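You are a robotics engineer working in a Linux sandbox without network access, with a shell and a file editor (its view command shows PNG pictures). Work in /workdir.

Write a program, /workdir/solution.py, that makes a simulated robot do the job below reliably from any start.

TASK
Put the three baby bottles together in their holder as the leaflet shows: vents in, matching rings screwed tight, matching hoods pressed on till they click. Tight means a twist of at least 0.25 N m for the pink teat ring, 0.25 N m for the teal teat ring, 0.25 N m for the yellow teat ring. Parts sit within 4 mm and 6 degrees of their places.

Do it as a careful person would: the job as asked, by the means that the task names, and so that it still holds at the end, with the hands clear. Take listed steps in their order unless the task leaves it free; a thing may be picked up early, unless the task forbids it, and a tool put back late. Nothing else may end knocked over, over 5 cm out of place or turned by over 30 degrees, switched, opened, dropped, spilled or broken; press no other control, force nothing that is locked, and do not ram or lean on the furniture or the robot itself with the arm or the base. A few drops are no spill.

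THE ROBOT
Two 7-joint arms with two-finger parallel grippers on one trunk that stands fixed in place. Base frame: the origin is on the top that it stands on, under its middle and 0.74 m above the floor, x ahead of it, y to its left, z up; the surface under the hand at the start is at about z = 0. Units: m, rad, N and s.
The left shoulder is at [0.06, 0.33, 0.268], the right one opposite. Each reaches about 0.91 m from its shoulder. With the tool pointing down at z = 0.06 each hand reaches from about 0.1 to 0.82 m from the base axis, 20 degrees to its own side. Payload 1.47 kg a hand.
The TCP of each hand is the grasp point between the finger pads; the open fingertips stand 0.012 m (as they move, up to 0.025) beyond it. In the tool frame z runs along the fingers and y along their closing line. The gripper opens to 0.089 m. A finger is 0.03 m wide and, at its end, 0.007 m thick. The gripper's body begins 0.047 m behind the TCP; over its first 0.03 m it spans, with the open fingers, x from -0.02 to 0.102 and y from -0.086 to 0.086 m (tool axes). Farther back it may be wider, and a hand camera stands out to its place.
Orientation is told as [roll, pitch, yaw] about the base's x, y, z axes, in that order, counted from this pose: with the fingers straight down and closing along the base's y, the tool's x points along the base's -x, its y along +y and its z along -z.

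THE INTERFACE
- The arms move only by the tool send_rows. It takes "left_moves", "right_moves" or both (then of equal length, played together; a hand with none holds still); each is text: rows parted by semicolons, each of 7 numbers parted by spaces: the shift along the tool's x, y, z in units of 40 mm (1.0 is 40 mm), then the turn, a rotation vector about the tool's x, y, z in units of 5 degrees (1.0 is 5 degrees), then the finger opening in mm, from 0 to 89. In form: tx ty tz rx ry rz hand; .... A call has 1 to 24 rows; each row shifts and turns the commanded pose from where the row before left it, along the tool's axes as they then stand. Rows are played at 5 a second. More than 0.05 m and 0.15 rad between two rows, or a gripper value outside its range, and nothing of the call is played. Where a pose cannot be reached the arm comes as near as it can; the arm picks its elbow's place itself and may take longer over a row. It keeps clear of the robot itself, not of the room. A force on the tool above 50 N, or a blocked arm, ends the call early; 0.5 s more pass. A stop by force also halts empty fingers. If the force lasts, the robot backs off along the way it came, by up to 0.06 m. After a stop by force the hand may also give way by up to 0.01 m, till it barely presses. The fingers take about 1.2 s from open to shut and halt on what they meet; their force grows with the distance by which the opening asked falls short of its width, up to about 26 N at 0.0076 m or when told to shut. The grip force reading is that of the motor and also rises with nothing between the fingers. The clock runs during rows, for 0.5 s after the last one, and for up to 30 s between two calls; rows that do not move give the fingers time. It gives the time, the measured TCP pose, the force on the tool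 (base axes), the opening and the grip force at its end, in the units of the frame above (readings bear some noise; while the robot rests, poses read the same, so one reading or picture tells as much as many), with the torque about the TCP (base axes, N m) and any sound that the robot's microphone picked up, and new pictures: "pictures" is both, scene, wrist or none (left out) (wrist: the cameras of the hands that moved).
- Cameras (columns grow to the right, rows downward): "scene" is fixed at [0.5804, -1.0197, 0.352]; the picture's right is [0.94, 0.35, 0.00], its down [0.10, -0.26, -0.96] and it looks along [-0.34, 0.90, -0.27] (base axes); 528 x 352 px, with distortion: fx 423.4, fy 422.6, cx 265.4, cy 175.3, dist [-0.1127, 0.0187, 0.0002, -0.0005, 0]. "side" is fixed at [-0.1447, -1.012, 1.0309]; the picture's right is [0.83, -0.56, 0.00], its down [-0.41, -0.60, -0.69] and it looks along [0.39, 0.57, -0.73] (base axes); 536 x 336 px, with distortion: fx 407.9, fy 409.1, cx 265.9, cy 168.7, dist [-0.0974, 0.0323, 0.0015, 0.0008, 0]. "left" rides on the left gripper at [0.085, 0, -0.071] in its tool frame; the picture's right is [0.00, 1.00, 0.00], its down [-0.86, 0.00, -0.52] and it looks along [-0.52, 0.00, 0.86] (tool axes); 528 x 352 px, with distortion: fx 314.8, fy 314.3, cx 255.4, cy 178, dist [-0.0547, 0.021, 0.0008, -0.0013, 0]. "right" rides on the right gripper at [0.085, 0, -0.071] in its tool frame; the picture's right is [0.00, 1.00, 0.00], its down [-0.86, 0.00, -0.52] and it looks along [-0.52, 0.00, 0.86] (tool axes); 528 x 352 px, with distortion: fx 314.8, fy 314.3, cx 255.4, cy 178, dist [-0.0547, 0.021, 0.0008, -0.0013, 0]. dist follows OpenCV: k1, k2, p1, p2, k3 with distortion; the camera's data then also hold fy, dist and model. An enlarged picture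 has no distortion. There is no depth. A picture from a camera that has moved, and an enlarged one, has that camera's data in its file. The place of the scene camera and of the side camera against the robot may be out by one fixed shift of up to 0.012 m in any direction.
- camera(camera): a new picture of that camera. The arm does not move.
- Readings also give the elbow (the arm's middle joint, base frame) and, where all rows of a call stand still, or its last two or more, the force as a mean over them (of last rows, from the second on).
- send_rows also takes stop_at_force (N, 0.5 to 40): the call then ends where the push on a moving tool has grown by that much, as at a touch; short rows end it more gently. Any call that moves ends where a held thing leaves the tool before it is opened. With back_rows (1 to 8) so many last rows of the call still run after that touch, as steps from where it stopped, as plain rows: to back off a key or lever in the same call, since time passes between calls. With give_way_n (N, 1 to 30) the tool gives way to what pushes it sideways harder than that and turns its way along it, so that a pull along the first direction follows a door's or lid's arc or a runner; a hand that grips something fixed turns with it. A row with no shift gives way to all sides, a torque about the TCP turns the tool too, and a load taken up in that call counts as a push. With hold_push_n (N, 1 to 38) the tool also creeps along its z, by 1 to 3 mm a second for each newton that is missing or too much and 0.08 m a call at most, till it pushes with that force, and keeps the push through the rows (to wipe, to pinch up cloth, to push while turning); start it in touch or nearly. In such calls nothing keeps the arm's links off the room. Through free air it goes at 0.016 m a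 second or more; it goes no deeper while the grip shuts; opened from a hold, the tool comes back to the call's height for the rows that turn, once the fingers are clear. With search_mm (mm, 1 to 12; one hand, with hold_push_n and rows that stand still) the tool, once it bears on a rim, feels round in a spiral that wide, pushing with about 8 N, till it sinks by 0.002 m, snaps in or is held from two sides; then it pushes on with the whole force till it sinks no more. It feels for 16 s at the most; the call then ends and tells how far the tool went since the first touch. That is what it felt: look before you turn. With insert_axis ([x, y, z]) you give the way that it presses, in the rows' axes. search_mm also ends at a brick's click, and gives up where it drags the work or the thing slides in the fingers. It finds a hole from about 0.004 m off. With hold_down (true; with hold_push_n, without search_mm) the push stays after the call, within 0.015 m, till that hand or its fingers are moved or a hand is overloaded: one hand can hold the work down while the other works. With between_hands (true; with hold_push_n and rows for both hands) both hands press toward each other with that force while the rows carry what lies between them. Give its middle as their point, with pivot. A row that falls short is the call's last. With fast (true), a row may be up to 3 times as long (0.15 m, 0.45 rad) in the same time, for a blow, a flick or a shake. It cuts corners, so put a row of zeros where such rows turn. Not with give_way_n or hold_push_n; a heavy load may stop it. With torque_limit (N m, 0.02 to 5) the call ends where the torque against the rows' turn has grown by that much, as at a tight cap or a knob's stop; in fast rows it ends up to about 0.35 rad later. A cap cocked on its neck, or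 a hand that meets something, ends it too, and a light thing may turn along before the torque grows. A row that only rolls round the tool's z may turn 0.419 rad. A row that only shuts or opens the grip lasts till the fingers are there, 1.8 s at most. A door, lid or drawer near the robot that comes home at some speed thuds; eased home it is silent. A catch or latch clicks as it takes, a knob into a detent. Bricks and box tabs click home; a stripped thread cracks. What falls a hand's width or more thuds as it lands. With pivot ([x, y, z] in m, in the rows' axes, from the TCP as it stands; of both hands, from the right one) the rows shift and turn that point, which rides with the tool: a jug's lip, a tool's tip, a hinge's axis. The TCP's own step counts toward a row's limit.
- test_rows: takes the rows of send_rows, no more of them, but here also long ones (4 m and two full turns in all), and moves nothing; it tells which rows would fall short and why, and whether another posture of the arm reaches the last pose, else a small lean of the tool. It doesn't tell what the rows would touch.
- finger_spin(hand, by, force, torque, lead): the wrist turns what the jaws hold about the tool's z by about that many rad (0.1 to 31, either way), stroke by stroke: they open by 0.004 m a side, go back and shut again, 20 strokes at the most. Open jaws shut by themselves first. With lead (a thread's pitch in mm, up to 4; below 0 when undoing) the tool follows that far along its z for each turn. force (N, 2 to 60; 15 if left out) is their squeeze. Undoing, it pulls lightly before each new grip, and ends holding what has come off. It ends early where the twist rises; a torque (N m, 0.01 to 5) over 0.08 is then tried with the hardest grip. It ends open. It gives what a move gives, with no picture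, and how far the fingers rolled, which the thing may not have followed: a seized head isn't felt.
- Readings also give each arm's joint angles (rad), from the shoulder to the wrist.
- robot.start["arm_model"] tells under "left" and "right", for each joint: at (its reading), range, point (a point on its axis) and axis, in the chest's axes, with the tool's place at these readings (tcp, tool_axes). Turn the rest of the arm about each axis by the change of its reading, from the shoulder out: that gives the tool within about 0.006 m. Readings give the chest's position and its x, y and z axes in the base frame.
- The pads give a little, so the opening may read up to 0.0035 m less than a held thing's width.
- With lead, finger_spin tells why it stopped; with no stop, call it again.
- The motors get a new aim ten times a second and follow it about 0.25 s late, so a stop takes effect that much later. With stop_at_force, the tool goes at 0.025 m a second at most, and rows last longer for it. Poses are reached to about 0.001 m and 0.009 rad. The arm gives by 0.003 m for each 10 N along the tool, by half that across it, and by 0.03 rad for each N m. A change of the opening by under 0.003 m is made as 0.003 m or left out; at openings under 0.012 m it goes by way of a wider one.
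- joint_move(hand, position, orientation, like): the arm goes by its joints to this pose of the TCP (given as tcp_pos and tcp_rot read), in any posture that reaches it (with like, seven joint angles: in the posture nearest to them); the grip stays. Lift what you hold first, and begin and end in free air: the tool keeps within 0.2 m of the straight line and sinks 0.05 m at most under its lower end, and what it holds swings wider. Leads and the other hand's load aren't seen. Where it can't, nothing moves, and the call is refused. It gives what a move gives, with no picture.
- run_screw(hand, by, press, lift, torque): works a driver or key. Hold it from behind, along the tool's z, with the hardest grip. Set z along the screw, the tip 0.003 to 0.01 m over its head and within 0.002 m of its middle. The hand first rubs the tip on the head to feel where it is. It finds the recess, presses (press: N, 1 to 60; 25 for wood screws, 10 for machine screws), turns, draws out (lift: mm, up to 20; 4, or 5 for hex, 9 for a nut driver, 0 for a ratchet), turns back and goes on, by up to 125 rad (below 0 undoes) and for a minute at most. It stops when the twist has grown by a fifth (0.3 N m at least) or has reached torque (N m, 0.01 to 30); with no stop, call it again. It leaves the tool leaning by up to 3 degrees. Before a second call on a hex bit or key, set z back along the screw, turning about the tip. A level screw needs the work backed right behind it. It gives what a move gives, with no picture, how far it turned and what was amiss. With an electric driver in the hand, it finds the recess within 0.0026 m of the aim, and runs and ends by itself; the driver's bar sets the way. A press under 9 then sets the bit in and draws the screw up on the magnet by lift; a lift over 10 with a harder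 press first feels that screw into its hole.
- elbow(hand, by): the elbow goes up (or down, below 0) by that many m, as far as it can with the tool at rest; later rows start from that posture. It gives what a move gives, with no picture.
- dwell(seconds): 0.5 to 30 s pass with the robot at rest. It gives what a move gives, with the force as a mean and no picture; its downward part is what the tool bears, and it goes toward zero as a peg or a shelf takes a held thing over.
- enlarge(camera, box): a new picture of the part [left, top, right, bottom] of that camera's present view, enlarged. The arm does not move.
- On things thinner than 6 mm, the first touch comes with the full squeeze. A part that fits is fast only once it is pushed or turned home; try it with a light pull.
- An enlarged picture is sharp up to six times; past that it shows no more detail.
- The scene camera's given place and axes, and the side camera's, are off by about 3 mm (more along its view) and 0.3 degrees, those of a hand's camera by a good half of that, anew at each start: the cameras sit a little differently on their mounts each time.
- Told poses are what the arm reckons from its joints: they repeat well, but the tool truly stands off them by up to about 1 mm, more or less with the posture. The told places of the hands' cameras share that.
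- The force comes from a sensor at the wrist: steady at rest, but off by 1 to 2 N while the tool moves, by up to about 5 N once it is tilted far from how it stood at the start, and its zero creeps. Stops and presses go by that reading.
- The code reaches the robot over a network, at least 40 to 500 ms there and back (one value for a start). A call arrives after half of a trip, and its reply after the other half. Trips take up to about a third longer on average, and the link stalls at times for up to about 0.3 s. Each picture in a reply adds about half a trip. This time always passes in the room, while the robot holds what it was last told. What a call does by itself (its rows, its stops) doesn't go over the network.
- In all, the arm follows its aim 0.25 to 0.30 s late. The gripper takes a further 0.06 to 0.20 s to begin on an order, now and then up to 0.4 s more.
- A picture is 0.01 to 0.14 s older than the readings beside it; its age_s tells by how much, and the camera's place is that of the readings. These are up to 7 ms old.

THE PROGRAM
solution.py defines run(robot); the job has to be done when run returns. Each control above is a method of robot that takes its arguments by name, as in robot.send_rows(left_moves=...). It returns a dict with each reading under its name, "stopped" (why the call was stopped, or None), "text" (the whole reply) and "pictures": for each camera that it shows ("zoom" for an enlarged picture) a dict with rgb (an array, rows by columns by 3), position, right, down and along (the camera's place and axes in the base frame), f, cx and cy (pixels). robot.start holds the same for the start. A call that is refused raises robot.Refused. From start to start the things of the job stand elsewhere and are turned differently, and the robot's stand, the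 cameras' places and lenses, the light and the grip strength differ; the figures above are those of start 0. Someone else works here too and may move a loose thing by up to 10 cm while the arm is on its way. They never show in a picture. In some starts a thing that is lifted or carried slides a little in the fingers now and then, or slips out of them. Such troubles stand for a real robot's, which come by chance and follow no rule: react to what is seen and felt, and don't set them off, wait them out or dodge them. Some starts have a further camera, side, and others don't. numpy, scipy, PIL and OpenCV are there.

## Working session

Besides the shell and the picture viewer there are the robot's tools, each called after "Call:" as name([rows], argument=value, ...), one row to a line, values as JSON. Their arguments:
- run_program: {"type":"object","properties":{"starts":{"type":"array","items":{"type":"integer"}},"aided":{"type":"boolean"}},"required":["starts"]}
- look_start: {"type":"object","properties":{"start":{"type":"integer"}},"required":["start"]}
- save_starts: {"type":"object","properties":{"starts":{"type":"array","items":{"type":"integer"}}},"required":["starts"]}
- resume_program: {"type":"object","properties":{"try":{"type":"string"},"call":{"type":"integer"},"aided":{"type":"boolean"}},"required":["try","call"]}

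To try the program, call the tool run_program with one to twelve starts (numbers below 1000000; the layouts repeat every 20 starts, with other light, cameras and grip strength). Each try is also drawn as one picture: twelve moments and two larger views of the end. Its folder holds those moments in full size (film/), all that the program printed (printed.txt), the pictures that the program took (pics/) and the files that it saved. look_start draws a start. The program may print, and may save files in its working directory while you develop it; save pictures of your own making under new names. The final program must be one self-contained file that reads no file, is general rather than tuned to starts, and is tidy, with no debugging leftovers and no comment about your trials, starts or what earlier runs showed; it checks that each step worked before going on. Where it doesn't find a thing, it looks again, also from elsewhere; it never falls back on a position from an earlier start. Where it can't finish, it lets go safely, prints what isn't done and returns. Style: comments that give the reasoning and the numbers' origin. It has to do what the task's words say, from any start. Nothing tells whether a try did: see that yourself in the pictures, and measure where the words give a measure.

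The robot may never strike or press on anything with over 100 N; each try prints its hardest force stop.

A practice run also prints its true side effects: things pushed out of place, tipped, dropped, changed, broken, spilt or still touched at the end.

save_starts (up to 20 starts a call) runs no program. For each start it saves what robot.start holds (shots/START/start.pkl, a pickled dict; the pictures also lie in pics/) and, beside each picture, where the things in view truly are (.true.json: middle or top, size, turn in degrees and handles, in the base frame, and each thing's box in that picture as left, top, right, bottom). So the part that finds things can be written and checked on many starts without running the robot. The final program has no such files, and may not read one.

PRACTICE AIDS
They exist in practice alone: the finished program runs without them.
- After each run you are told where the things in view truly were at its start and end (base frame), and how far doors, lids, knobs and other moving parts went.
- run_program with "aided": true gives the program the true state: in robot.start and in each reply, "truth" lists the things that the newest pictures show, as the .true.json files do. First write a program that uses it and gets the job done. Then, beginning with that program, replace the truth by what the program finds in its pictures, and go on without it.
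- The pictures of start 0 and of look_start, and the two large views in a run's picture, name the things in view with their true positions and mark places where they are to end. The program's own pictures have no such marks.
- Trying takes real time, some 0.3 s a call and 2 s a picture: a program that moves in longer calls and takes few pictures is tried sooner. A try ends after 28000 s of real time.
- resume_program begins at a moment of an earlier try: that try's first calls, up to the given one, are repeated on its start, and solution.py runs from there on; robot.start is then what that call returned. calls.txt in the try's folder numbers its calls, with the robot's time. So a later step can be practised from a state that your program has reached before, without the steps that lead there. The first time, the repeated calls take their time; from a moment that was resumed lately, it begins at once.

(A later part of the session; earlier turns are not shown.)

```bash
cd /workdir; cat src/50_motion.py
```

```text
# ----------------------------------------------------------------------------- moving


class Trouble(Exception):
    """A step did not work; whoever catches this looks again and tries anew."""


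class Replan(Trouble):
    """Things are about where they were, but the plan won't do; no survey is needed."""


class Mast(Fixture):
    """The clamp and pole between the arms, triangulated from pictures, and ample room for the head
    on top of the pole. Its x is the base's -y."""
    BOXES = [((0, 0, 0.04), (0.052, 0.052, 0.05), 0), ((0, -0.028, 0.10), (0.03, 0.105, 0.025), 0),
             ((0, -0.095, 0.46), (0.02, 0.02, 0.38), 0.253), ((0, -0.13, 0.98), (0.11, 0.20, 0.24), 0)]


class Unseen(Fixture):
    """Until the leaflet is found, the far side of the table counts as taken up to above its height."""
    BOXES = [((0.85, 0, 0), (0.27, 1, 0.29), 0), ((0.85, 0, 0), (0.37, 1, 0.19), 0)]


class Scene:
    """What is believed to be where."""

    def __init__(self):
        self.parts = [Part(shape, "blue" if shape is VENT else colour) for shape in SHAPES for colour in COLOURS]
        self.stacks = {colour: [] for colour in COLOURS}  # the parts in each well, from the bottom up
        self.holder = self.stand = self.leaflet = None
        self.mast = Mast(yaw=-np.pi / 2)
        self.crowded = []  # points round which the hands have lacked room
        self.foreseen = []  # parts as they will stand later, while a plan for then is tried

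    def things(self):
        return [part for part in self.parts if part.seen] + [f for f in (self.holder, self.stand, self.leaflet) if f]

    def loose(self):
        return [part for part in self.parts if not any(part in stack for stack in self.stacks.values())]

    def seat(self, part, colour):
        """The part as it would sit next in a well."""
        stack = self.stacks[colour]
        below = stack[-1].base if stack else self.holder.well(colour)
        return part.copy([below[0], below[1], part.shape.seat], UP)

    def fits(self, part, colour):
        """Does a part come next in a well?"""
        return part.colour in (colour, "blue") and SHAPES.index(part.shape) == len(self.stacks[colour])

    def under(self, colour):
        return [self.holder, *self.stacks[colour]]

    def distance(self, points, skip=()):
        """From each point to the nearest thing, up to 0.15 m; the table itself is not counted."""
        far_side = self.leaflet.wall_distance(points) if self.leaflet else Unseen().distance(points)
        out = np.minimum(np.minimum(self.mast.distance(points), far_side), 0.15)
        low = points[..., 2] < 0.36
        for thing in self.things() + self.foreseen:
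            if thing not in skip:
                out[low] = np.minimum(out[low], thing.distance(points[low]))
        return out


def sphere_gaps(a, ra, b, rb):
    """Least gap between two sets of spheres, for each of the leading index's cases."""
    a, b = a.astype(np.float32), b.astype(np.float32)
    square = (a * a).sum(-1)[..., None] + (b * b).sum(-1)[..., None, :] - 2 * a @ np.swapaxes(b, -1, -2)
    return (np.sqrt(np.maximum(square, 0)) - (ra[:, None] + rb).astype(np.float32)).min((-1, -2))


class Mover:
    """The robot's two arms: where they are, what they hold, and how to move them safely."""

    THING_GAP, ROBOT_GAP = 0.025, 0.025  # kept on the way from one place to the next
    TRAVEL_HEIGHT = 0.14  # above any loose part, even one that someone has moved meanwhile

    def __init__(self, robot, scene):
        self.robot, self.scene, self.state = robot, scene, robot.start
        chest = np.array(robot.start["chest position"])
        self.arms = {h: Arm(robot.start["arm_model"][h], chest) for h in HANDS}
        self.aim = {h: self.pose(h) for h in HANDS}  # the commanded pose, which rows start from
        self.asked = {h: self.opening(h) for h in HANDS}  # the commanded opening
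        self.load = {h: None for h in HANDS}  # the part in the hand, placed in the tool's frame
        self.unreached = {h: [] for h in HANDS}  # poses from which the robot would not go on
        self.heard = ""  # the sounds so far
        self.random = np.random.default_rng(0)

    # --- readings

    def pose(self, hand):
        R = Rotation.from_euler("xyz", self.state[hand + "_tcp_rot"]).as_matrix() @ TOOL_DOWN
        return np.array(self.state[hand + "_tcp_pos"]), R

    def joints(self, hand):
        return np.array(self.state[hand + "_joint angles"])

    def opening(self, hand):
        return self.state[hand + "_opening"]

    def force(self, hand):
        return np.array(self.state[hand + "_wrist_force"])

    def call(self, name, **arguments):
        self.state = getattr(self.robot, name)(**arguments)
        self.heard += str(self.state.get("heard") or "")

    # --- clearances

    def tool_spheres(self, hand):
        spheres = hand_spheres(self.opening(hand))
        return np.vstack([spheres, self.load[hand].spheres()]) if self.load[hand] else spheres

    def body(self, hand, q=None):
        """The spheres of an arm as it stands, or in a posture."""
        centres, radii = self.arms[hand].spheres(self.joints(hand) if q is None else q, self.tool_spheres(hand))
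        return centres[0], radii

    def robot_gap(self, hand, centres, radii, beside=None):
        """Least gap to the arm's own earlier links and to the other arm (or the spheres given for it)."""
        link = np.append(self.arms[hand].link, np.full(len(radii) - len(ARM_SPHERES), 8))
        gap = sphere_gaps(centres, radii, *(beside or self.body(other(hand))))
        # The spheres are some 5 mm fatter than the links, which shows where the arm folds up;
        # from its own column, though, the robot keeps the hand 10 mm and the wrist 25 mm further off.
        for late, early, leeway in ((link == 8, link <= 1, -0.003), ((link >= 5) & (link < 8), link <= 1, -0.018),
                                    (link >= 5, link == 2, 0.012), (link == 8, (link == 3) | (link == 4), 0.012)):
            gap = np.minimum(gap, leeway + sphere_gaps(centres[:, late], radii[late], centres[:, early], radii[early]))
        return gap

    def gaps(self, hand, q, spheres, skip=(), beside=None):
        """For each posture: least gap to the things, to the table and to the robot."""
        centres, radii = self.arms[hand].spheres(q, spheres)
        moving = np.append(self.arms[hand].link >= 2, np.ones(len(spheres), bool))
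        things = (self.scene.distance(centres[:, moving], skip) - radii[moving]).min(1)
        table = (centres[:, moving, 2] - radii[moving]).min(1)
        return things, table, self.robot_gap(hand, centres, radii, beside)

    def slack(self, hand, q):
        """By how much each posture is clear enough for travelling. The elbow has to be up, too:
        joint_move swaps a posture in which it rises by less than about a quarter for another one."""
        things, table, robot = self.gaps(hand, q, self.tool_spheres(hand))
        return np.minimum.reduce([things - self.THING_GAP, (table - self.TRAVEL_HEIGHT) / 3, robot - self.ROBOT_GAP,
                                  (self.arms[hand].elbow_rise(q) - 0.28) / 10])

    # --- travelling by the joints

    def route(self, hand, goal):
        """Postures that lead to the goal in straight joint moves (a two-tree random search), or None."""
        start = self.joints(hand)
        at_ends = self.slack(hand, np.array([start, goal]))

        def between(a, b):
            return a + (b - a) * np.linspace(0, 1, int(np.abs(b - a).max() / 0.04) + 2)[:, None]

        def fine(q):
            # An end may itself be tight; the demand then grows with the distance from it.
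            allowed = [s - 0.003 + 0.02 * np.abs(q - e).max(1) for s, e in zip(at_ends, (start, goal))]
            return self.slack(hand, q) >= np.minimum(0, np.minimum(*allowed))

        def grow(tree, towards):
            near = int(np.argmin(norm((np.array([q for q, _ in tree]) - towards) * JOINT_WEIGHTS)))
            line = between(tree[near][0], towards)
            good = fine(line)
            steps = len(line) - 1 if good.all() else np.argmin(good) - 3
            if steps > 0:
                tree.append((line[steps], near))
            return good.all()

        def branch(tree):
            path, i = [], len(tree) - 1
            while i is not None:
                path.append(tree[i][0])
                i = tree[i][1]
            return path

        trees = [(start, None)], [(goal, None)]
        joined = grow(trees[0], goal)
        for attempt in range(500):
            if joined:
                break
            a, b = trees[attempt % 2], trees[1 - attempt % 2]
            # The tight spots are at the ends, so half of the samples lie round one of them.
            sample = start + (goal - start) * np.clip(self.random.uniform(-0.5, 1.5, 1 + 6 * (attempt % 3 == 0)), 0, 1)
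            sample += self.random.normal(size=7) * [1, 1, 0.4, 1, 0.6, 1, 1] * min(0.25 + attempt / 150, 0.8)
            sample[1] -= 0.3  # leaning back draws the hand in and up
            sample[5] = max(sample[5], min(start[5], goal[5], 0.4))  # the wrist is not flipped without need
            limits = self.arms[hand].limits
            grow(a, np.clip(sample, limits[:, 0] + 0.2, limits[:, 1] - 0.15))
            joined = grow(b, a[-1][0])
        if not joined:
            return None
        path = branch(trees[0])[::-1] + branch(trees[1])[1:] if len(trees[1]) > 1 else branch(trees[0])[::-1]
        if norm(path[-1] - goal) > 1e-9:
            path.append(goal)
        short = [0]
        while short[-1] < len(path) - 1:
            short.append(next(j for j in range(len(path) - 1, short[-1], -1)
                              if j == short[-1] + 1 or fine(between(path[short[-1]], path[j])).all()))
        return [path[i] for i in short]

    def legs(self, hand, a, b, bow):
        """Split a joint move till each leg is one that joint_move takes as it is: the tool within
        bow of its chord (0.2 m are allowed) and 0.035 m under its lower end (0.05 m are allowed).
        It also tips a load the shortest way from its first slant to its last, whatever the joints do."""
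        share = np.linspace(0, 1, 11)[:, None]
        p, R = self.arms[hand].pose(a + (b - a) * share)
        chord, slant = (x[0] + (x[-1] - x[0]) * share for x in (p, R[:, 2]))
        if (norm(p - chord).max() < bow and p[:, 2].min() > min(p[0, 2], p[-1, 2]) - 0.035
                and not (self.load[hand] and (angle_between(R[:, 2], slant).max() > 0.08 or abs(b[6] - a[6]) > 2.5))):
            return [b]
        return self.legs(hand, a, (a + b) / 2, bow) + self.legs(hand, (a + b) / 2, b, bow)

    def travel(self, hand, goal):
        """Go to a posture along a checked route; False if there is none. Where the robot refuses a
        leg or takes another posture than the one asked, a new route is sought from there."""
        for attempt in range(4):
            path = self.route(hand, goal)
            if path is None:
                return False
            legs = [q for a, b in zip(path, path[1:]) for q in self.legs(hand, a, b, 0.15 / (1 + 2 * attempt))]
            if all(self.leg(hand, q) for q in legs):
                return True
        return False

    def leg(self, hand, q):
        """One joint move. With a load the robot refuses some, near a straight wrist; the tool is then
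        led along the same path by rows. Tells whether the arm has come to about that posture."""
        arm, start = self.arms[hand], self.joints(hand)
        p, R = arm.pose(q)
        try:
            self.call("joint_move", hand=hand, position=p.tolist(), like=q.tolist(),
                      orientation=Rotation.from_matrix(R @ TOOL_DOWN).as_euler("xyz").tolist())
        except self.robot.Refused:
            if not self.load[hand]:
                return False
            count = int(np.abs(q - start) @ [1, 1, 1, 1, 0.4, 0.4, 0.4] / 0.04) + 2  # within a row's limits
            self.trace(hand, list(zip(*arm.pose(np.linspace(start, q, count)[1:]))))
        now, axes = self.pose(hand)
        there = not self.state["stopped"] and norm(now - p) < 0.005 and norm(turn_between(axes, R)) < 0.05
        self.aim[hand] = (p, R) if there else (now, axes)
        if self.state["stopped"]:
            raise Trouble(f"the {hand} arm was stopped: {self.state['stopped']}")
        return there and np.abs(self.joints(hand) - q).max() < 0.5

    def parked(self, hand):
        """Out to the side, with the tool down."""
        arm = self.arms[hand]
        return np.array([arm.side * arm.axes[0, 2] * 1.35, -0.35, 0, 2.05, 0, 1.44, np.clip(self.joints(hand)[6], -2.5, 2.5)])

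    def park(self, hand):
        return np.abs(self.joints(hand) - self.parked(hand)).max() < 0.2 or self.travel(hand, self.parked(hand))

    def use(self, hand):
        """Get the other arm out of this one's way, this one giving way first if it has to."""
        if not (self.park(other(hand)) or (self.park(hand) and self.park(other(hand)))):
            raise Trouble(f"no clear way for the {other(hand)} arm")

    # --- moving by rows

    def trace(self, hand, poses, **options):
        """Lead the tool through poses, one a row. Gives why the call stopped, or None."""
        for first in range(0, len(poses), 24):
            chain, lines = [self.aim[hand]] + poses[first:first + 24], []
            for (p0, R0), (p, R) in zip(chain, chain[1:]):
                numbers = [*((p - p0) @ R0 / 0.04), *(np.degrees(turn_between(R0, R)) / 5), self.asked[hand] * 1000]
                lines.append(" ".join(f"{n:.5f}" for n in numbers))
            self.call("send_rows", **{hand + "_moves": ";".join(lines)}, **options)
            # After a stop or a held push, the robot's aim is about where the tool is.
            self.aim[hand] = self.pose(hand) if self.state["stopped"] or "hold_push_n" in options else chain[-1]
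            if self.state["stopped"]:
                return self.state["stopped"]

    def rows(self, hand, p=None, R=None, step=0.025, least=1, **options):
        """Move the tool straight to (p, R), by step or 0.1 rad a row at the most."""
        p0, R0 = self.aim[hand]
        shift, spin = np.zeros(3) if p is None else p - p0, np.zeros(3) if R is None else turn_between(R0, R)
        count = int(max(least, np.ceil(norm(shift) / step), np.ceil(norm(spin) / 0.1)))
        return self.trace(hand, [(p0 + shift * k, R0 @ turn(spin * k)) for k in np.arange(1, count + 1) / count], **options)

    def slide(self, hand, p, R=None, **options):
        """A straight move that has to get there. Rows that the robot can't follow end short silently."""
        R = self.aim[hand][1] if R is None else R
        for _ in range(3):  # after a stop the aim is known only to a few mm, which a second go makes up
            stopped = self.rows(hand, p, R, **options)
            now, axes = self.pose(hand)
            if not stopped and norm(now - p) < 0.0015 and norm(turn_between(axes, R)) < 0.02:
                return
            self.aim[hand] = now, axes
            if stopped or norm(now - p) > 0.02:
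                break
        if stopped:
            raise Trouble(f"the {hand} hand was stopped: {stopped}")
        if norm(now - p) > 0.003 or norm(turn_between(axes, R)) > 0.05:
            self.unreached[hand].append((now, axes))
            raise Replan(f"the {hand} hand can't get there")

    def grip(self, hand, opening):
        self.asked[hand] = min(opening, FULLY_OPEN)
        self.rows(hand)

    def press(self, hand, newtons, free, deepest):
        """Push down with a force, free being the reading in the air, but not below the TCP height
        deepest. The arm gives 0.3 mm a newton; 1.5 mm a row keeps the push from overshooting."""
        for _ in range(5):
            short = newtons - (self.force(hand)[2] - free)
            if abs(short) < 1.5 or (short > 0 and self.pose(hand)[0][2] < deepest):
                break
            self.rows(hand, self.aim[hand][0] - UP * np.clip(short * 0.0003, -0.012, 0.004), step=0.0015)
```

```bash
cd /workdir; cat src/60_eyes.py
```

```text
# ----------------------------------------------------------------------------- looking


class Eyes:
    """Keeps the scene up to date with the hand cameras, which see best and can be taken anywhere."""

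    # For the left arm: the camera's place, and the bearing and slant of its view in degrees.
    # With their mirror images, these views show the table from both sides, past the arms' feet.
    SURVEY = [((0.22, 0.50, 0.50), 0, 20), ((0.42, 0.52, 0.48), 180, 28), ((0.48, 0.33, 0.50), -90, 15),
              ((0.42, 0.14, 0.48), 180, 28), ((0.20, 0.12, 0.50), 0, 22)]
    NOOKS = [(0.0, 0.55), (0.0, 0.15), (0.55, 0.3), (0.55, 0.65), (0.25, 0.72), (0.45, 0.05), (-0.08, 0.33)]
    ENOUGH = 40  # points of an outline, 3 pixels apart, to tell by whether a thing is there

    def __init__(self, mover):
        self.mover, self.scene = mover, mover.scene
        self.mounts = {hand: np.zeros(6) for hand in HANDS}
        self.calibrated = False

    # --- taking views

    def view(self, hand, depth=2.0):
        """A picture, with the robot blanked out as far as it is nearer than depth. A part in the
        hand is measured, and then blanked out too."""
        mover, (p, R) = self.mover, self.mover.pose(hand)
        view = View(mover.robot.camera(camera=hand)["pictures"][hand], p, R, self.mounts[hand])
        pad, tip = mover.opening(hand) / 2 - 0.001, finger_reach(mover.opening(hand)) + 0.0015
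        for side in (-1, 1):
            finger = [(x, side * (pad + out), tip - back) for x in (-0.0165, 0.0165)
                      for out, back in ((0, 0), (0.01, 0), (0, 0.07), (0.02, 0.04), (0.04, 0.07))]
            fill(view.labels, view.project(p + finger @ R.T), UNKNOWN)
        hold = mover.load[hand]
        if hold:
            if hold.shape is HOOD:  # its thin wall gives in the grip
                hold.pinch[1] = max(1 - mover.opening(hand) / hold.width, 0)
            view.labels[view.mask(self.measure_load(view, hold, p, R))] = UNKNOWN
        for arm in HANDS:
            centres, radii = mover.body(arm)
            near = norm(centres - view.position) - radii < depth
            if arm == hand:
                near[len(ARM_SPHERES) - 4:] = False  # its own wrist is behind the camera
            view.hide(centres[near], radii[near])
        self.set_backdrop(view)
        return view

    def set_backdrop(self, view):
        for thing in filter(None, (self.scene.mast, self.scene.leaflet)):
            view.backdrop |= view.mask(thing)

    @staticmethod
    def measure_load(view, hold, p, R):
        """Where the part now sits in the fingers. Mostly it has stayed put; only if its outline is
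        not there is it sought further off, and swung about the pads. A vent's flange that faces the
        camera shows the same ellipse at two slants, so there a swing needs much more to speak for it."""
        best, doubt = hold.carried(p, R, slide=0.001), 0.7 if hold.shape is VENT and hold.lean > 0.4 else 0.1
        grip, axis = best.at(hold.z), best.axis
        fit([view], [best], reaches=(0.003, 0.002, 0.0015))
        most = max(edge_support([view], best) + 0.17, 0.5)
        for swing in (0, 0.25, -0.25, 0.55, -0.55) if most < 0.9 else ():
            part = hold.carried(p, R)
            part.move(np.zeros(3), R[:, 1] * swing)
            part.move(grip - part.at(hold.z))
            fit([view], [part], reaches=(0.012, 0.008, 0.006, 0.004, 0.003, 0.002, 0.0015))
            support = edge_support([view], part) - doubt * angle_between(part.axis, axis)
            if support > most:
                best, most = part, support
        hold.base, hold.axis = (best.base - p) @ R, best.axis @ R
        return best

    def look_from(self, hand, places, alongs, rolls=(0, 0.3, -0.3, 0.6, -0.6)):
        """Take a camera to the handiest of these places. Gives a list of one view, or of none."""
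        mover, rolls = self.mover, np.array(rolls)
        mover.use(hand)
        poses = [camera_poses(place, along, rolls) for place, along in zip(places, alongs)]
        q, index = mover.arms[hand].solve(*(np.concatenate(column) for column in zip(*poses)), swivels=(0, 0.6, -0.6))
        cost = norm((q - mover.joints(hand)) * JOINT_WEIGHTS) + np.abs(q[:, 2]) + 3 * np.abs(rolls[index % len(rolls)])
        clear = mover.slack(hand, q) >= 0 if len(q) else []
        return [self.view(hand)] if any(mover.travel(hand, q[i]) for i in [i for i in np.argsort(cost) if clear[i]][:3]) else []

    def look_at(self, point, bearings, slants=(0.5, 0.25), distances=(0.38,)):
        """One view of a point along one of the bearings, if either camera can get it."""
        things = [thing for thing in self.scene.things() if thing.distance(point[None])[0] > 0.003]
        for slant, hand in itertools.product(slants, HANDS[::1 if point[1] > 0 else -1]):
            alongs = [heading(bearing) * np.sin(slant) - UP * np.cos(slant) for bearing in bearings]
            sights = [(point - along * far, along) for along in alongs for far in distances
                      if not hidden(point[None], point - along * far, things)[0]]
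            views = self.look_from(hand, *zip(*sights), rolls=(0, 0.5, -0.5, 1.2, -1.2, np.pi)) if sights else []
            if views:
                return views
        return []

    def look_round(self, point):
        """Views of a point from three sides."""
        first = self.mover.random.uniform(0, 2.1)
        return [view for k in range(3) for view in self.look_at(point, first + 2.1 * k + np.array([0, 0.5, -0.5]))]

    # --- the whole table

    def survey(self):
        """Look the table over, and bring the scene into line with what shows."""
        scene, mover, views = self.scene, self.mover, []
        for hand in sorted(HANDS, key=lambda hand: -norm(mover.joints(hand) - mover.parked(hand))):
            side = mover.arms[hand].side
            for place, bearing, slant in self.SURVEY:
                along = heading(side * np.radians(bearing)) * np.sin(np.radians(slant)) - UP * np.cos(np.radians(slant))
                views += self.look_from(hand, [np.array(place) * [1, side, 1]], [along])
        self.find_fixtures(views)
        self.check_parts(views)
        find_parts(views, self.missing(), scene.things())
        if not self.calibrated:
            fit(views, [thing for thing in scene.things() if thing is not scene.leaflet], scene.things(),
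                reaches=(0.008, 0.006, 0.005, 0.004, 0.003, 0.003), calibrate=True)
            self.calibrated = True
        if scene.holder.order is None:
            self.read_holder(views)
        self.search(views)

    def find_fixtures(self, views):
        scene = self.scene
        scene.leaflet = find_fixture(views, Leaflet) or scene.leaflet
        for view in views:
            self.set_backdrop(view)
        others = [thing for thing in scene.things() if thing not in (scene.holder, scene.stand)]
        if scene.holder:
            self.follow_holder(views)
        else:
            scene.holder = find_fixture(views, Holder, others)
        if not scene.holder:
            for y in (0.2, -0.2):
                views += self.look_round(np.array([0.25, y, 0.0]))
            scene.holder = find_fixture(views, Holder, others)
        if not scene.holder:
            raise Trouble("the holder is not to be seen")
        scene.stand = find_fixture(views, Stand, others + [scene.holder]) or scene.stand

    def follow_holder(self, views):
        """Fit the holder anew, or find it if it has been moved; what is in it goes along."""
        scene, holder = self.scene, self.scene.holder
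        before, others = Holder(holder.base, holder.yaw), [thing for thing in scene.things() if thing is not holder]
        fit(views, [holder], others)
        if edge_support(views, holder, others) < 0.5:
            found = find_fixture(views, Holder, [thing for thing in others if isinstance(thing, Fixture)]) or before
            holder.base, holder.yaw = found.base, before.yaw + wrap(2 * (found.yaw - before.yaw)) / 2
        if norm(holder.base - before.base) + 0.1 * abs(holder.yaw - before.yaw) > 0.003:
            for part in itertools.chain(*scene.stacks.values()):
                part.base = holder.to_world((part.base - before.base) @ before.axes)

    def check_parts(self, views):
        """Forget the places of the parts that are no longer there. One that sits askew in its well
        counts as loose again."""
        for part in self.scene.loose():
            part.seen = part.seen and self.shows(views, part)
        for stack in self.scene.stacks.values():
            while stack and self.stack_shows(views, stack) is False:
                part = stack.pop()
                part.resting = part.fast = False
                part.seen = self.shows(views, part) and part.tilt > 0.07

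    def find_in_wells(self, views):
        """A missing part may be in its seat, where little of it shows."""
        scene = self.scene
        for part, colour in itertools.product(scene.loose(), COLOURS):
            if not part.seen and scene.fits(part, colour):
                seat = scene.seat(part, colour)
                if self.stack_shows(views, scene.stacks[colour] + [seat], least=0.5):
                    part.put(seat)
                    scene.stacks[colour].append(part)

    def shows(self, views, part, within=0.03):
        """Fit a part where it is believed to be. Is it there?"""
        others, fitted = [thing for thing in self.scene.things() if thing is not part], part.copy(resting=part.resting)
        fit(views, [fitted], others)
        fitted = best_rest(views, fitted, others)
        amount, sure = evidence(views, fitted)
        there = amount > 0.15 and sure > 0.5 and edge_support(views, fitted, others) > 0.3
        if there and norm(fitted.middle - part.middle) < within:
            part.put(fitted)
            return True
        return False

    def stack_shows(self, views, stack, least=0.3):
        """The same for the parts in a well, which has 2 mm of play. The one on top has to show its
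        outline; None if too little of that is in sight to tell."""
        others, fitted = [thing for thing in self.scene.things() if thing not in stack], [part.copy() for part in stack]
        fit(views, fitted, others, reaches=(0.007, 0.004, 0.003, 0.002), together=True)
        counts = [edge_counts(views, part, others + fitted) for part in fitted]
        top_shows = counts[-1][1] >= self.ENOUGH
        near, looked = counts[-1] if top_shows else np.sum(counts, 0)
        if looked < self.ENOUGH:
            return None
        shift = (fitted[0].base - stack[0].base) * [1, 1, 0]
        if len(views) == 1:  # the more one view slants, the less it tells about the distance
            sight = unit(stack[-1].middle - views[0].position) * [1, 1, 0]
            shift -= sight * (shift @ sight)
        if near < least * looked or norm(shift) > 0.006:
            return False
        for part in stack:
            part.base = part.base + shift
        return True if top_shows else None

    def missing(self):
        held = [hold.part for hold in self.mover.load.values() if hold]
        return [part for part in self.scene.parts if not part.seen and part not in held]

    def search(self, views):
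        """Find the parts whose places are unknown: in the views at hand, then from round where they
        were last, then in the nooks that those views show badly."""
        last = [part.middle * [1, 1, 0] for part in self.missing() if part.base.any()]
        nooks = [np.array([x, side * y, 0.0]) for side in (1, -1) for x, y in self.NOOKS]
        for spots in ([], last, nooks):
            if self.missing():
                for spot in spots:
                    views += self.look_round(spot) if spots is last else self.look_at(spot, np.arange(8) * np.pi / 4)
                self.find_in_wells(views)
                find_parts(views, self.missing(), self.scene.things())
                find_parts(views, self.missing(), self.scene.things(), resting=False)

    def read_holder(self, views):
        """The labels are on one of the holder's long sides; look at either till they can be read."""
        holder = self.scene.holder
        for aside, side in itertools.product((0, 0.5, -0.5), (1, -1)):
            holder.order = read_labels(views, holder)
            if holder.order:
                return
            bearings = holder.yaw - side * np.pi / 2 + aside + np.array([0, 0.25, -0.25])
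            views += self.look_at(holder.to_world([0, side * 0.042, 0.016]), bearings, (0.7, 0.5, 0.35), (0.36, 0.3, 0.44))
        raise Trouble("the holder's labels can't be read")

    # --- close by

    def close_view(self, hand, point):
        p, R = self.mover.pose(hand)
        return self.view(hand, depth=norm(point - p - R @ CAMERA_AT) + 0.02)

    def well_shows(self, view, colour):
        """Is a well's stack where it is believed to be, or else the holder? None if neither is in sight."""
        scene, holder = self.scene, self.scene.holder
        shown = self.stack_shows([view], scene.stacks[colour]) if scene.stacks[colour] else None
        if shown is not None:
            return shown
        fitted, others = Holder(holder.base, holder.yaw), [thing for thing in scene.things() if thing is not holder]
        fit([view], [fitted], others, reaches=(0.007, 0.004, 0.003))
        near, looked = edge_counts([view], fitted, others)
        if looked < self.ENOUGH:
            return None
        if near < 0.4 * looked or norm(fitted.base - holder.base) > 0.008:
            return False
        if not scene.stacks[colour]:
            holder.base, holder.yaw = fitted.base, fitted.yaw
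        return True

    def check_round(self, view, point):
        """Make sure that nothing within the hand's sweep of a point has come or gone."""
        things = self.scene.things()
        gone = [part for part in self.scene.loose() if part.seen and norm((part.middle - point)[:2]) < 0.15
                and np.subtract(*view.votes(part)) < -0.3]
        come = [centre for paint in PAINT.values() for area, centre in strays(view, paint, things)
                if area > 6e-4 and norm((view.on_plane(centre, 0.03) - point)[:2]) < 0.15]
        if gone or come:
            raise Trouble("something has been moved")
```

```bash
cd /workdir; cat src/40_vision.py; cat src/0*.py
```

```text
# ----------------------------------------------------------------------------- reading pictures

DISC = cv2.getStructuringElement(cv2.MORPH_ELLIPSE, (5, 5))


def classify(rgb):
    """Label each pixel. The hue bands leave some 8 degrees round what the plastics show in warm and
    in cool light. Table and white differ in 3 log G - 2 log R - log B, which the light's warmth
    hardly changes: it is about 0.5 for the green table and 0 for white."""
    smooth = cv2.GaussianBlur(rgb, (0, 0), 0.8)
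    hue, sat, val = cv2.split(cv2.cvtColor(smooth.astype(np.float32) / 255, cv2.COLOR_RGB2HSV))
    labels = np.where(np.log(smooth + np.float32(4)) @ np.float32([-2, 3, -1]) > 0.24, TABLE, PLAIN).astype(np.uint8)
    # The table's deep shadows come near yellow in warm light, so yellow has to be brighter.
    for colour, low, high, pale, dark in (("pink", 322, 368, 0.2, 0.14), ("teal", 135, 184, 0.38, 0.12),
                                          ("yellow", 28, 62, 0.58, 0.27), ("blue", 184, 230, 0.2, 0.14)):
        labels[((hue - low) % 360 < high - low) & (sat > pale) & (val > dark)] = PAINT[colour]
    return labels


def fill(image, pixels, value):
    """Paint the convex hull of some pixel places."""
    hull = cv2.convexHull(np.clip(pixels, -2e4, 2e4).astype(np.float32))
    cv2.fillConvexPoly(image, np.round(hull * 16).astype(np.int32), int(value), shift=4)


class View:
    """A picture without its distortion, labelled, and the hand camera that took it. The camera's
    place is reckoned from the tool's pose (p, R), so that seeing and reaching share their errors.
    mount: that camera's error of place and turn, in its own axes, shared by all its views."""

    def __init__(self, picture, p, R, mount):
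        self.f = np.array([picture["f"], picture.get("fy", picture["f"])])
        self.centre = np.array([picture["cx"], picture["cy"]])
        self.K = np.array([[self.f[0], 0, self.centre[0]], [0, self.f[1], self.centre[1]], [0, 0, 1]])
        rgb = cv2.undistort(np.ascontiguousarray(picture["rgb"]), self.K, np.array(picture.get("dist", np.zeros(5)), float))
        self.image, self.labels = cv2.GaussianBlur(rgb.astype(np.float32), (0, 0), 0.6), classify(rgb)
        self.size = np.array(rgb.shape[1::-1])
        self.backdrop = np.zeros(self.labels.shape, bool)  # where colours are not those of parts
        self.told = p + R @ CAMERA_AT, R @ CAMERA_AXES
        self.mount, self.error = mount, np.zeros(6)  # the error is the arm's own in this posture
        self.place()

    def place(self):
        error = self.mount + self.error
        self.position, self.axes = self.told[0] + self.told[1] @ error[:3], self.told[1] @ turn(error[3:])

    def project(self, points):
        local = (points - self.position) @ self.axes
        return local[..., :2] / np.maximum(local[..., 2:], 0.01) * self.f + self.centre

    def rays(self, pixels):
        flat = (pixels - self.centre) / self.f
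        return np.concatenate([flat, np.ones_like(flat[..., :1])], -1) @ self.axes.T

    def on_plane(self, pixel, height):
        ray = self.rays(np.asarray(pixel, float))
        return self.position + ray * (height - self.position[2]) / min(ray[2], -0.05)

    def scale(self, point):
        """Pixels per metre at a point."""
        return self.f[0] / max((point - self.position) @ self.axes[:, 2], 0.01)

    def hide(self, centres, radii):
        """Blank out what these spheres cover."""
        ahead = (centres - self.position) @ self.axes[:, 2] > radii + 0.005
        sight = unit(centres[ahead] - self.position)
        a = unit(np.cross(sight, self.axes[:, 1]))
        circle = heading(np.arange(12) * np.pi / 6)
        rims = centres[ahead, None] + 1.1 * radii[ahead, None, None] * (circle @ np.stack([a, np.cross(sight, a), sight], 1))
        for rim in rims:
            fill(self.labels, self.project(rim), UNKNOWN)

    def mask(self, thing):
        """The pixels that a thing covers, with two more all round."""
        covered = np.zeros(self.labels.shape, np.uint8)
        for _, points in thing.pieces():
            if ((points - self.position) @ self.axes[:, 2]).max() > 0.01:
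                fill(covered, self.project(points), 1)
        return cv2.dilate(covered, DISC) > 0

    def far_first(self, thing):
        return sorted(thing.pieces(), key=lambda piece: -norm(piece[1].mean(0) - self.position))

    def drawing(self, thing):
        """The window round a thing, the labels that it would show there, and the share of it that
        falls inside the picture. None if it is out of view."""
        pieces = self.far_first(thing)
        pixels = [self.project(points) for _, points in pieces]
        rim, every = int(min(0.006 * self.scale(thing.middle), 20)) + 5, np.vstack(pixels)
        low, high = np.floor(every.min(0)) - rim, np.ceil(every.max(0)) + rim + 1
        corner, far = np.maximum(low, 0).astype(int), np.minimum(high, self.size).astype(int)
        if (far <= corner).any():
            return None
        drawn = np.zeros((far - corner)[::-1], np.uint8)
        for (look, _), piece in zip(pieces, pixels):
            fill(drawn, piece - corner, look)
        if isinstance(thing, Part) and thing.shape in (RING, HOOD) and (self.position - thing.base) @ thing.axis < 0:
            # Its mouth faces the camera, and may be too dark to show a colour.
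            mouth = thing.base + 0.025 * heading(np.arange(16) * np.pi / 8) @ frame_about(thing.axis).T
            fill(drawn, self.project(mouth) - corner, CLEAR)
        grown = cv2.dilate(drawn, cv2.getStructuringElement(cv2.MORPH_ELLIPSE, (2 * rim + 1, 2 * rim + 1)))
        drawn[(grown > 0) & (drawn == 0)] = RIM
        return np.s_[corner[1]:far[1], corner[0]:far[0]], drawn, np.prod(far - corner) / np.prod(high - low)

    def votes(self, thing):
        """For and against a thing being there, as shares of its area. Other things may stand in
        front of it, so only the bare table, or its colour where none should be, speaks against it."""
        drawing = self.drawing(thing)
        if drawing is None:
            return np.zeros(2)
        window, drawn, share = drawing
        # Colours bleed by two pixels, so nothing that near a border counts against it.
        inner = cv2.morphologyEx(drawn, cv2.MORPH_GRADIENT, DISC) == 0
        pairs, own = drawn * 10 + self.labels[window], thing.paint
        count, clash = (np.bincount(p.ravel(), minlength=100).reshape(10, 10) for p in (pairs, pairs[inner]))
        good, bad, area = count[own, own], clash[own, TABLE] + 2 * clash[RIM, own], count[own].sum()
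        if own != PLAIN:  # a ring's teat counts as far as the ring itself shows
            good += count[PLAIN, PLAIN] * good / max(area, 1)
            bad += clash[PLAIN, own] + clash[PLAIN, TABLE] + clash[own, PLAIN] / 4
            area += count[PLAIN].sum() + count[CLEAR].sum() / 6
        return np.array([good, bad]) * share / max(area, 30)

    def outline(self, thing):
        """Points on a thing's outline: in space, in the picture, their outward normals and looks."""
        hulls = []
        for look, points in self.far_first(thing):
            pixels = self.project(points)
            order = cv2.convexHull(np.clip(pixels, -2e4, 2e4).astype(np.float32), returnPoints=False)[:, 0]
            step = np.roll(pixels[order], -1, 0) - pixels[order]
            hulls.append((look, points[order], pixels[order], norm(step), unit(step[:, ::-1] * [1, -1])))
        found = []
        for i, (look, points, pixels, lengths, normals) in enumerate(hulls):
            ends = np.cumsum(lengths + 1e-9)  # far outside the picture, a hull may shrink to a point
            along = np.linspace(0, ends[-1], int(np.clip(ends[-1] / 3, 8, 150)), endpoint=False)
            edge = np.searchsorted(ends, along, side="right")
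            back = ((ends[edge] - along) / (lengths[edge] + 1e-9))[:, None]
            sample = points[edge] * back + points[(edge + 1) % len(points)] * (1 - back)
            at = self.project(sample)
            keep = (at > 2).all(1) & (at < self.size - 3).all(1) & ((sample - self.position) @ self.axes[:, 2] > 0.03)
            on_paint = np.zeros(len(at), bool)
            for k, (its_look, _, corners, _, outward) in enumerate(hulls):
                out = [(u @ outward.T - (corners * outward).sum(1)).max(1) for u in (at, at + 2 * normals[edge])]
                if k > i or (k < i and its_look == look):  # no edge shows behind a piece or on a like one
                    keep &= (out[0] > -0.05) & (out[1] > 1.2)
                elif k < i:
                    on_paint |= out[1] < -2
            # A clear piece has no edge of its own, but the paint behind it ends there.
            sense, look, keep = (-1, thing.paint, keep & on_paint) if look == CLEAR else (1, look, keep)
            found.append((sample[keep], at[keep], sense * normals[edge][keep], np.full(keep.sum(), look)))
        return [np.concatenate(column) for column in zip(*found)]

    def edges(self, thing, reach, others):
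        """Search up to reach (m) across a thing's outline for the edge in the picture. Gives the
        outline's points where there is one, the directions in space across it, how far out the
        edge lies (m), and at how many points it could be looked for."""
        points, pixels, normals, looks = self.outline(thing)
        clear = ~hidden(points, self.position, [o for o in others if o is not thing])
        points, pixels, normals, looks = points[clear], pixels[clear], normals[clear], looks[clear]
        if len(points) < 4:
            return points[:0], points[:0], np.zeros(0), 0
        half = int(np.clip(reach * self.scale(thing.middle), 2, 40)) + 3
        offsets = np.arange(-half, half + 1.0)
        line = (pixels[:, None] + offsets[:, None] * normals[:, None]).astype(np.float32)
        colours = cv2.remap(self.image, line[..., 0], line[..., 1], cv2.INTER_LINEAR)
        labels = cv2.remap(self.labels, line[..., 0], line[..., 1], cv2.INTER_NEAREST)
        inside = labels == looks[:, None]
        outside = ~inside & (labels != UNKNOWN)
        # A shadow's edge changes the brightness alone, so for colours little but the hue counts.
        change, beyond = colours[:, 2:] - colours[:, :-2], unit(np.roll(colours, -2, 1)[:, 1:-1] + 2)
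        slope = norm(change - np.where(looks == PLAIN, 0, 0.7)[:, None, None] * beyond * np.sum(change * beyond, 2, keepdims=True))
        score = slope[:, 2:-2] * (inside[:, :-6] | inside[:, 1:-5]) * (outside[:, 6:] | outside[:, 5:-1])
        score *= (labels[:, 6:] != UNKNOWN) * np.exp(-(offsets[3:-3] / half) ** 2)
        best, rows = score.argmax(1), np.arange(len(score))
        before, peak, after = (slope[rows, best + 2 + k] for k in (-1, 0, 1))
        found = offsets[best + 3] + np.clip((after - before) / np.maximum(2 * (2 * peak - before - after), 1e-3), -1, 1)
        found -= 0.5 * (looks == PLAIN)  # white blooms by half a pixel
        good = score[rows, best] > 5
        across = unit(np.cross(self.rays(pixels + normals[:, ::-1] * [-1, 1]), self.rays(pixels)))
        depth = (points - self.position) @ self.axes[:, 2]
        edge = self.position + self.rays(pixels + found[:, None] * normals) * depth[:, None]
        # A teat's outline is lost against a white background.
        lost = (looks == PLAIN) & inside[:, half + 3] & isinstance(thing, Part)
        looked = np.sum((labels[:, half + 3] != UNKNOWN) & ~lost)
        return points[good], across[good], np.sum((edge - points) * across, 1)[good], looked


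def hidden(points, camera, things):
    """Which points lie behind one of the things: each line of sight is walked in safe steps."""
    covered = np.zeros(len(points), bool)
    if len(points) == 0:
        return covered
    way, far, middle = unit(camera - points), norm(camera - points), points.mean(0)
    for thing in things:
        offset, sight = thing.middle - middle, unit(camera - middle)
        spread = norm(points - middle).max() + (0.065 if isinstance(thing, Part) else 0.3)
        if norm(offset - sight * max(offset @ sight, 0)) < spread:
            walked = np.full(len(points), 0.002)
            for _ in range(8):
                gap = thing.distance(points + way * walked[:, None])
                covered |= gap < 0.0005
                walked = np.minimum(walked + np.maximum(1.3 * gap, 0.004), far)
    return covered


def evidence(views, thing):
    """How many views' worth of a thing is seen where it is supposed to be, less what speaks
    against it, and how one-sided that is (1: nothing against it, -1: nothing for it)."""
    good, bad = np.sum([view.votes(thing) for view in views], 0)
    return good - bad, (good - bad) / (good + bad + 0.02)


def fit(views, things, others=(), reaches=(0.012, 0.007, 0.004, 0.003), together=False, calibrate=False):
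    """Move things till their outlines lie on the edges in the views (Gauss-Newton, with outliers
    weighed down), each by itself or together. With calibrate, the cameras' errors are unknowns too, with the specified
    spreads: 1.7 mm and 0.17 degrees for a mount, and under 1 mm for the arm in each posture."""
    mounts = list({id(view.mount): view.mount for view in views}.values())
    blocks = things + (views + mounts if calibrate else [])
    count = 1 if together else len(blocks)
    slot = {id(block): 6 * (i % count) + np.arange(6) for i, block in enumerate(blocks)}
    prior, moved = np.zeros((6 * count, 6 * count)), np.zeros(6 * count)
    for block in blocks:
        if isinstance(block, View):
            axes, spread = np.eye(3), [0.0005] * 3 + [0.001] * 3
        elif isinstance(block, np.ndarray):
            axes, spread = np.eye(3), [0.0015] * 3 + [0.003] * 3
        else:
            axes, spread = block.freedom()
        both = np.kron(np.eye(2), axes)
        prior[np.ix_(slot[id(block)], slot[id(block)])] = both / np.square(spread) @ both.T
    for reach in reaches:
        normal, pull = prior.copy(), -prior @ moved
        for view in views:
            for thing in things:
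                points, across, offset, _ = view.edges(thing, reach, (*things, *others))
                if len(points) < 4:
                    continue
                J = np.zeros((len(points), len(moved)))
                J[:, slot[id(thing)]] = np.hstack([across, np.cross(points - thing.middle, across)])
                if calibrate:
                    lever = np.cross(points - view.position, across)
                    J[:, slot[id(view)]] = J[:, slot[id(view.mount)]] = -np.hstack([across @ view.axes, lever @ view.axes])
                # An edge is good to half a pixel, the shapes to 0.3 mm; neighbours err alike.
                noise = np.hypot(0.5 / view.scale(thing.middle), 0.0003)
                weight = min(0.4, 25 / len(points)) / (noise ** 2 * (1 + (offset / max(reach / 3, noise)) ** 2) ** 2)
                normal += J.T @ (J * weight[:, None])
                pull += J.T @ (weight * offset)
        step = np.linalg.solve(normal, pull)
        moved += step
        for block in blocks:
            change = step[slot[id(block)]]
            if isinstance(block, View):
                block.error += change
            elif isinstance(block, np.ndarray):
                block += change
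            else:
                block.move(change[:3], change[3:])
        for view in views:
            view.place()


def find_fixture(views, kind, others=()):
    """A white thing of that kind in its place, or None. The views are laid onto the plane of its
    first box's top, where that face is white in all of them and has table round it in at least one."""
    cell, corner, size = 0.004, np.array([-0.15, -0.8]), (270, 400)
    (_, _, z), half, _ = kind.BOXES[0]
    white, seen, table = np.zeros((3, *size[::-1]), np.float32)
    cols, rows = np.arange(size[0]), np.arange(size[1])[:, None]
    for view in views:
        plane = np.column_stack([(cell, 0, 0), (0, cell, 0), np.append(corner, z + half[2]) - view.position])
        H = view.K @ view.axes.T @ plane
        labels = cv2.warpPerspective(view.labels, H, size, flags=cv2.INTER_NEAREST | cv2.WARP_INVERSE_MAP)
        labels[cols * H[2, 0] + rows * H[2, 1] < -H[2, 2]] = UNKNOWN  # behind the camera
        white += (labels == PLAIN) - 2.0 * (labels == TABLE)
        seen += labels != UNKNOWN
        table = np.maximum(table, labels == TABLE)
    white /= np.maximum(seen, 1)
    grid = np.stack(np.meshgrid(*[np.arange(-62, 63) * cell] * 2), -1)
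    scores, yaws = [], np.radians(np.arange(*kind.YAWS, 4))
    for yaw in yaws:
        out = (np.abs(grid @ turn(UP * yaw)[:2, :2]) - half[:2]).max(-1)
        face, strip = np.float32(out < 0), np.float32((out > 0.002) & (out < 0.016))
        scores.append(cv2.filter2D(white, -1, face / face.sum()) + cv2.filter2D(table, -1, strip / strip.sum()))
    scores, best, most = np.array(scores), None, 0
    scores[:, :, (corner[0] + cell * cols < kind.NEAREST) | (corner[0] + cell * cols > 0.85)] = -9
    for _ in range(6):
        k, row, col = np.unravel_index(scores.argmax(), scores.shape)
        scores[:, max(row - 12, 0):row + 13, max(col - 12, 0):col + 13] = -9
        guess = kind(corner + cell * np.array([col, row]), yaws[k])
        if all(norm(guess.base - o.base) > 0.07 for o in others if isinstance(o, Fixture)):
            fit(views, [guess], others, reaches=(0.016, 0.012, 0.009, 0.007, 0.005, 0.003))
            # A stretch of wall or floor may match as closely, but only with a little of the outline.
            support = edge_support(views, guess, others)
            amount = edge_support(views, guess, others, doubt=1000)
            if support > kind.SUPPORT and amount > most:
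                best, most = guess, amount
    return best


def edge_counts(views, thing, others=()):
    """At how many points of a thing's outline the views show its edge, and at how many they could."""
    near = looked = 0
    for view in views:
        offsets, count = view.edges(thing, 0.004, others)[2:]
        near, looked = near + np.sum(np.abs(offsets) < 1.2 / view.scale(thing.middle) + 0.001), looked + count
    return near, looked


def edge_support(views, thing, others=(), doubt=20):
    """The share of these, with doubt more points counted as showing no edge."""
    near, looked = edge_counts(views, thing, others)
    return near / (looked + doubt)


def match(views, part, others):
    """How well a part's pose explains the views, by its colours and by its outline."""
    return evidence(views, part)[0] * (0.3 + edge_support(views, part, others))


def best_rest(views, part, others):
    """A squat part shows much the same outline in several of its rests, and a fit stays with the
    one that it began with. So where a sixth of the outline is amiss, all of them are tried. Another
    pose has to match better by a fifth; by more, if it has to lean on something."""
    near, looked = edge_counts(views, part, others)
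    best, most = part, 1.2 * match(views, part, others)
    for posture in [*part.shape.postures(), None] if near < 0.84 * looked else ():
        guess = part.rested(*posture, part.middle * [1, 1, 0]) if posture else best.copy(resting=False)
        fit(views, [guess], others, reaches=(0.014, 0.011, 0.008, 0.006, 0.004, 0.003))
        amount = match(views, guess, others) / (1 if guess.resting else 1.15)
        if amount > max(most, 0) and norm(guess.middle - part.middle) < 0.03:
            best, most = guess, amount
    return best


def read_labels(views, holder):
    """The colours of the holder's wells from the labels on its side, or None if they don't show."""
    shown = np.zeros((3, 3))
    patch = np.stack(np.meshgrid(np.linspace(-0.012, 0.012, 5), [0], np.linspace(0.012, 0.02, 3)), -1).reshape(-1, 3)
    for view, side, well in itertools.product(views, (-1, 1), range(3)):
        points = holder.to_world(patch + [holder.WELLS[well], side * holder.BOXES[0][1][1], 0])
        facing = unit(view.position - points[0]) @ holder.axes[:, 1] * side
        pixels = view.project(points).round().astype(int)
        if facing > 0.15 and (pixels >= 0).all() and (pixels < view.size).all():
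            labels = view.labels[pixels[:, 1], pixels[:, 0]]
            shown[well] += [facing * np.mean(labels == PAINT[colour]) for colour in COLOURS]
    ranked = sorted(itertools.permutations(range(3)), key=lambda order: -shown[range(3), order].sum())
    best, second = (shown[range(3), order].sum() for order in ranked[:2])
    return [COLOURS[i] for i in ranked[0]] if best - second > 0.3 and best > 1.3 * second else None


def strays(view, paint, things):
    """The blobs of a colour that none of the things accounts for: (area, pixel of the middle)."""
    left = np.uint8((view.labels == paint) & ~view.backdrop)
    for drawing in (view.drawing(thing) for thing in things if paint in thing.paints):
        if drawing:
            left[drawing[0]][drawing[1] > 0] = 0
    _, _, stats, centres = cv2.connectedComponentsWithStats(left)
    for pixels, centre in zip(stats[1:, cv2.CC_STAT_AREA], centres[1:]):
        spot = view.on_plane(centre, 0.025)
        area = pixels / view.scale(spot) ** 2
        if 2.5e-4 < area < 0.02 and norm(spot[:2]) < 1.0:  # from a quarter of a vent to four bottles
            yield area, centre


def find_parts(views, wanted, others, resting=True):
    """Look for loose parts and put them where they are seen. Each stray blob of their colour is
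    matched with each way that they can lie, and the best matches are fitted in all views."""
    for paint in sorted({part.paint for part in wanted}):
        missing, candidates = [part for part in wanted if part.paint == paint], []
        kinds = list({part.shape: part for part in missing}.values())
        blobs = [(area, view, centre) for view in views for area, centre in strays(view, paint, others)]
        for _, view, centre in sorted(blobs, key=lambda blob: -blob[0])[:30 if resting else 4]:
            explained = [guess for _, sure, guess in candidates if sure > 0.85]
            if all(norm(centre - c) > 6 for _, c in strays(view, paint, others + explained)):
                continue
            guesses = sorted(blob_guesses(view, centre, kinds, resting), key=lambda g: -np.subtract(*view.votes(g)))
            best = sorted(guesses[:8 if resting else 120], key=lambda g: -evidence(views, g)[0])[:2 if resting else 5]
            for guess in best + [g for g in guesses if g.tilt == 0 and resting and g not in best]:
                fit(views, [guess], others)
                candidates.append((match(views, guess, others), evidence(views, guess)[1], guess))
        for amount, sure, guess in sorted(candidates, key=lambda candidate: -candidate[0]):
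            part = next((part for part in missing if part.shape is guess.shape), None)
            core = guess.spheres()[:, :3]
            apart = all(thing.distance(core).min() > -0.002 for thing in others
                        if not (guess.hollow and thing.paint == PAINT["blue"]) and (resting or not thing.hollow))
            if part and amount > 0.4 and sure > 0.55 and apart:
                part.put(best_rest(views, guess, others))
                missing.remove(part)
                others = others + [part]


def blob_guesses(view, centre, kinds, resting):
    """Poses of each kind of part, placed so that its colour's middle shows at a pixel: either as
    it can rest on the table, or at any tilt and height, as it might lie on other things."""
    for kind in kinds:
        for tilt, towards in kind.shape.postures() if resting else kind.shape.postures(np.linspace(0, np.pi, 7), 12):
            for height in (0,) if resting else (0.005, 0.032, 0.07, 0.12):
                guess = kind.rested(tilt, towards)
                guess.move(view.on_plane(centre, guess.middle[2] + height) - guess.middle)
                guess.resting, drawing, z = resting, view.drawing(guess), guess.middle[2]
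                rows, cols = np.nonzero(drawing[1] == guess.paint) if drawing else ((), ())
                if len(rows):
                    drawn = [cols.mean() + drawing[0][1].start, rows.mean() + drawing[0][0].start]
                    guess.move(view.on_plane(centre, z) - view.on_plane(drawn, z))
                    yield guesscat: 'src/0*.py': No such file or directory
```

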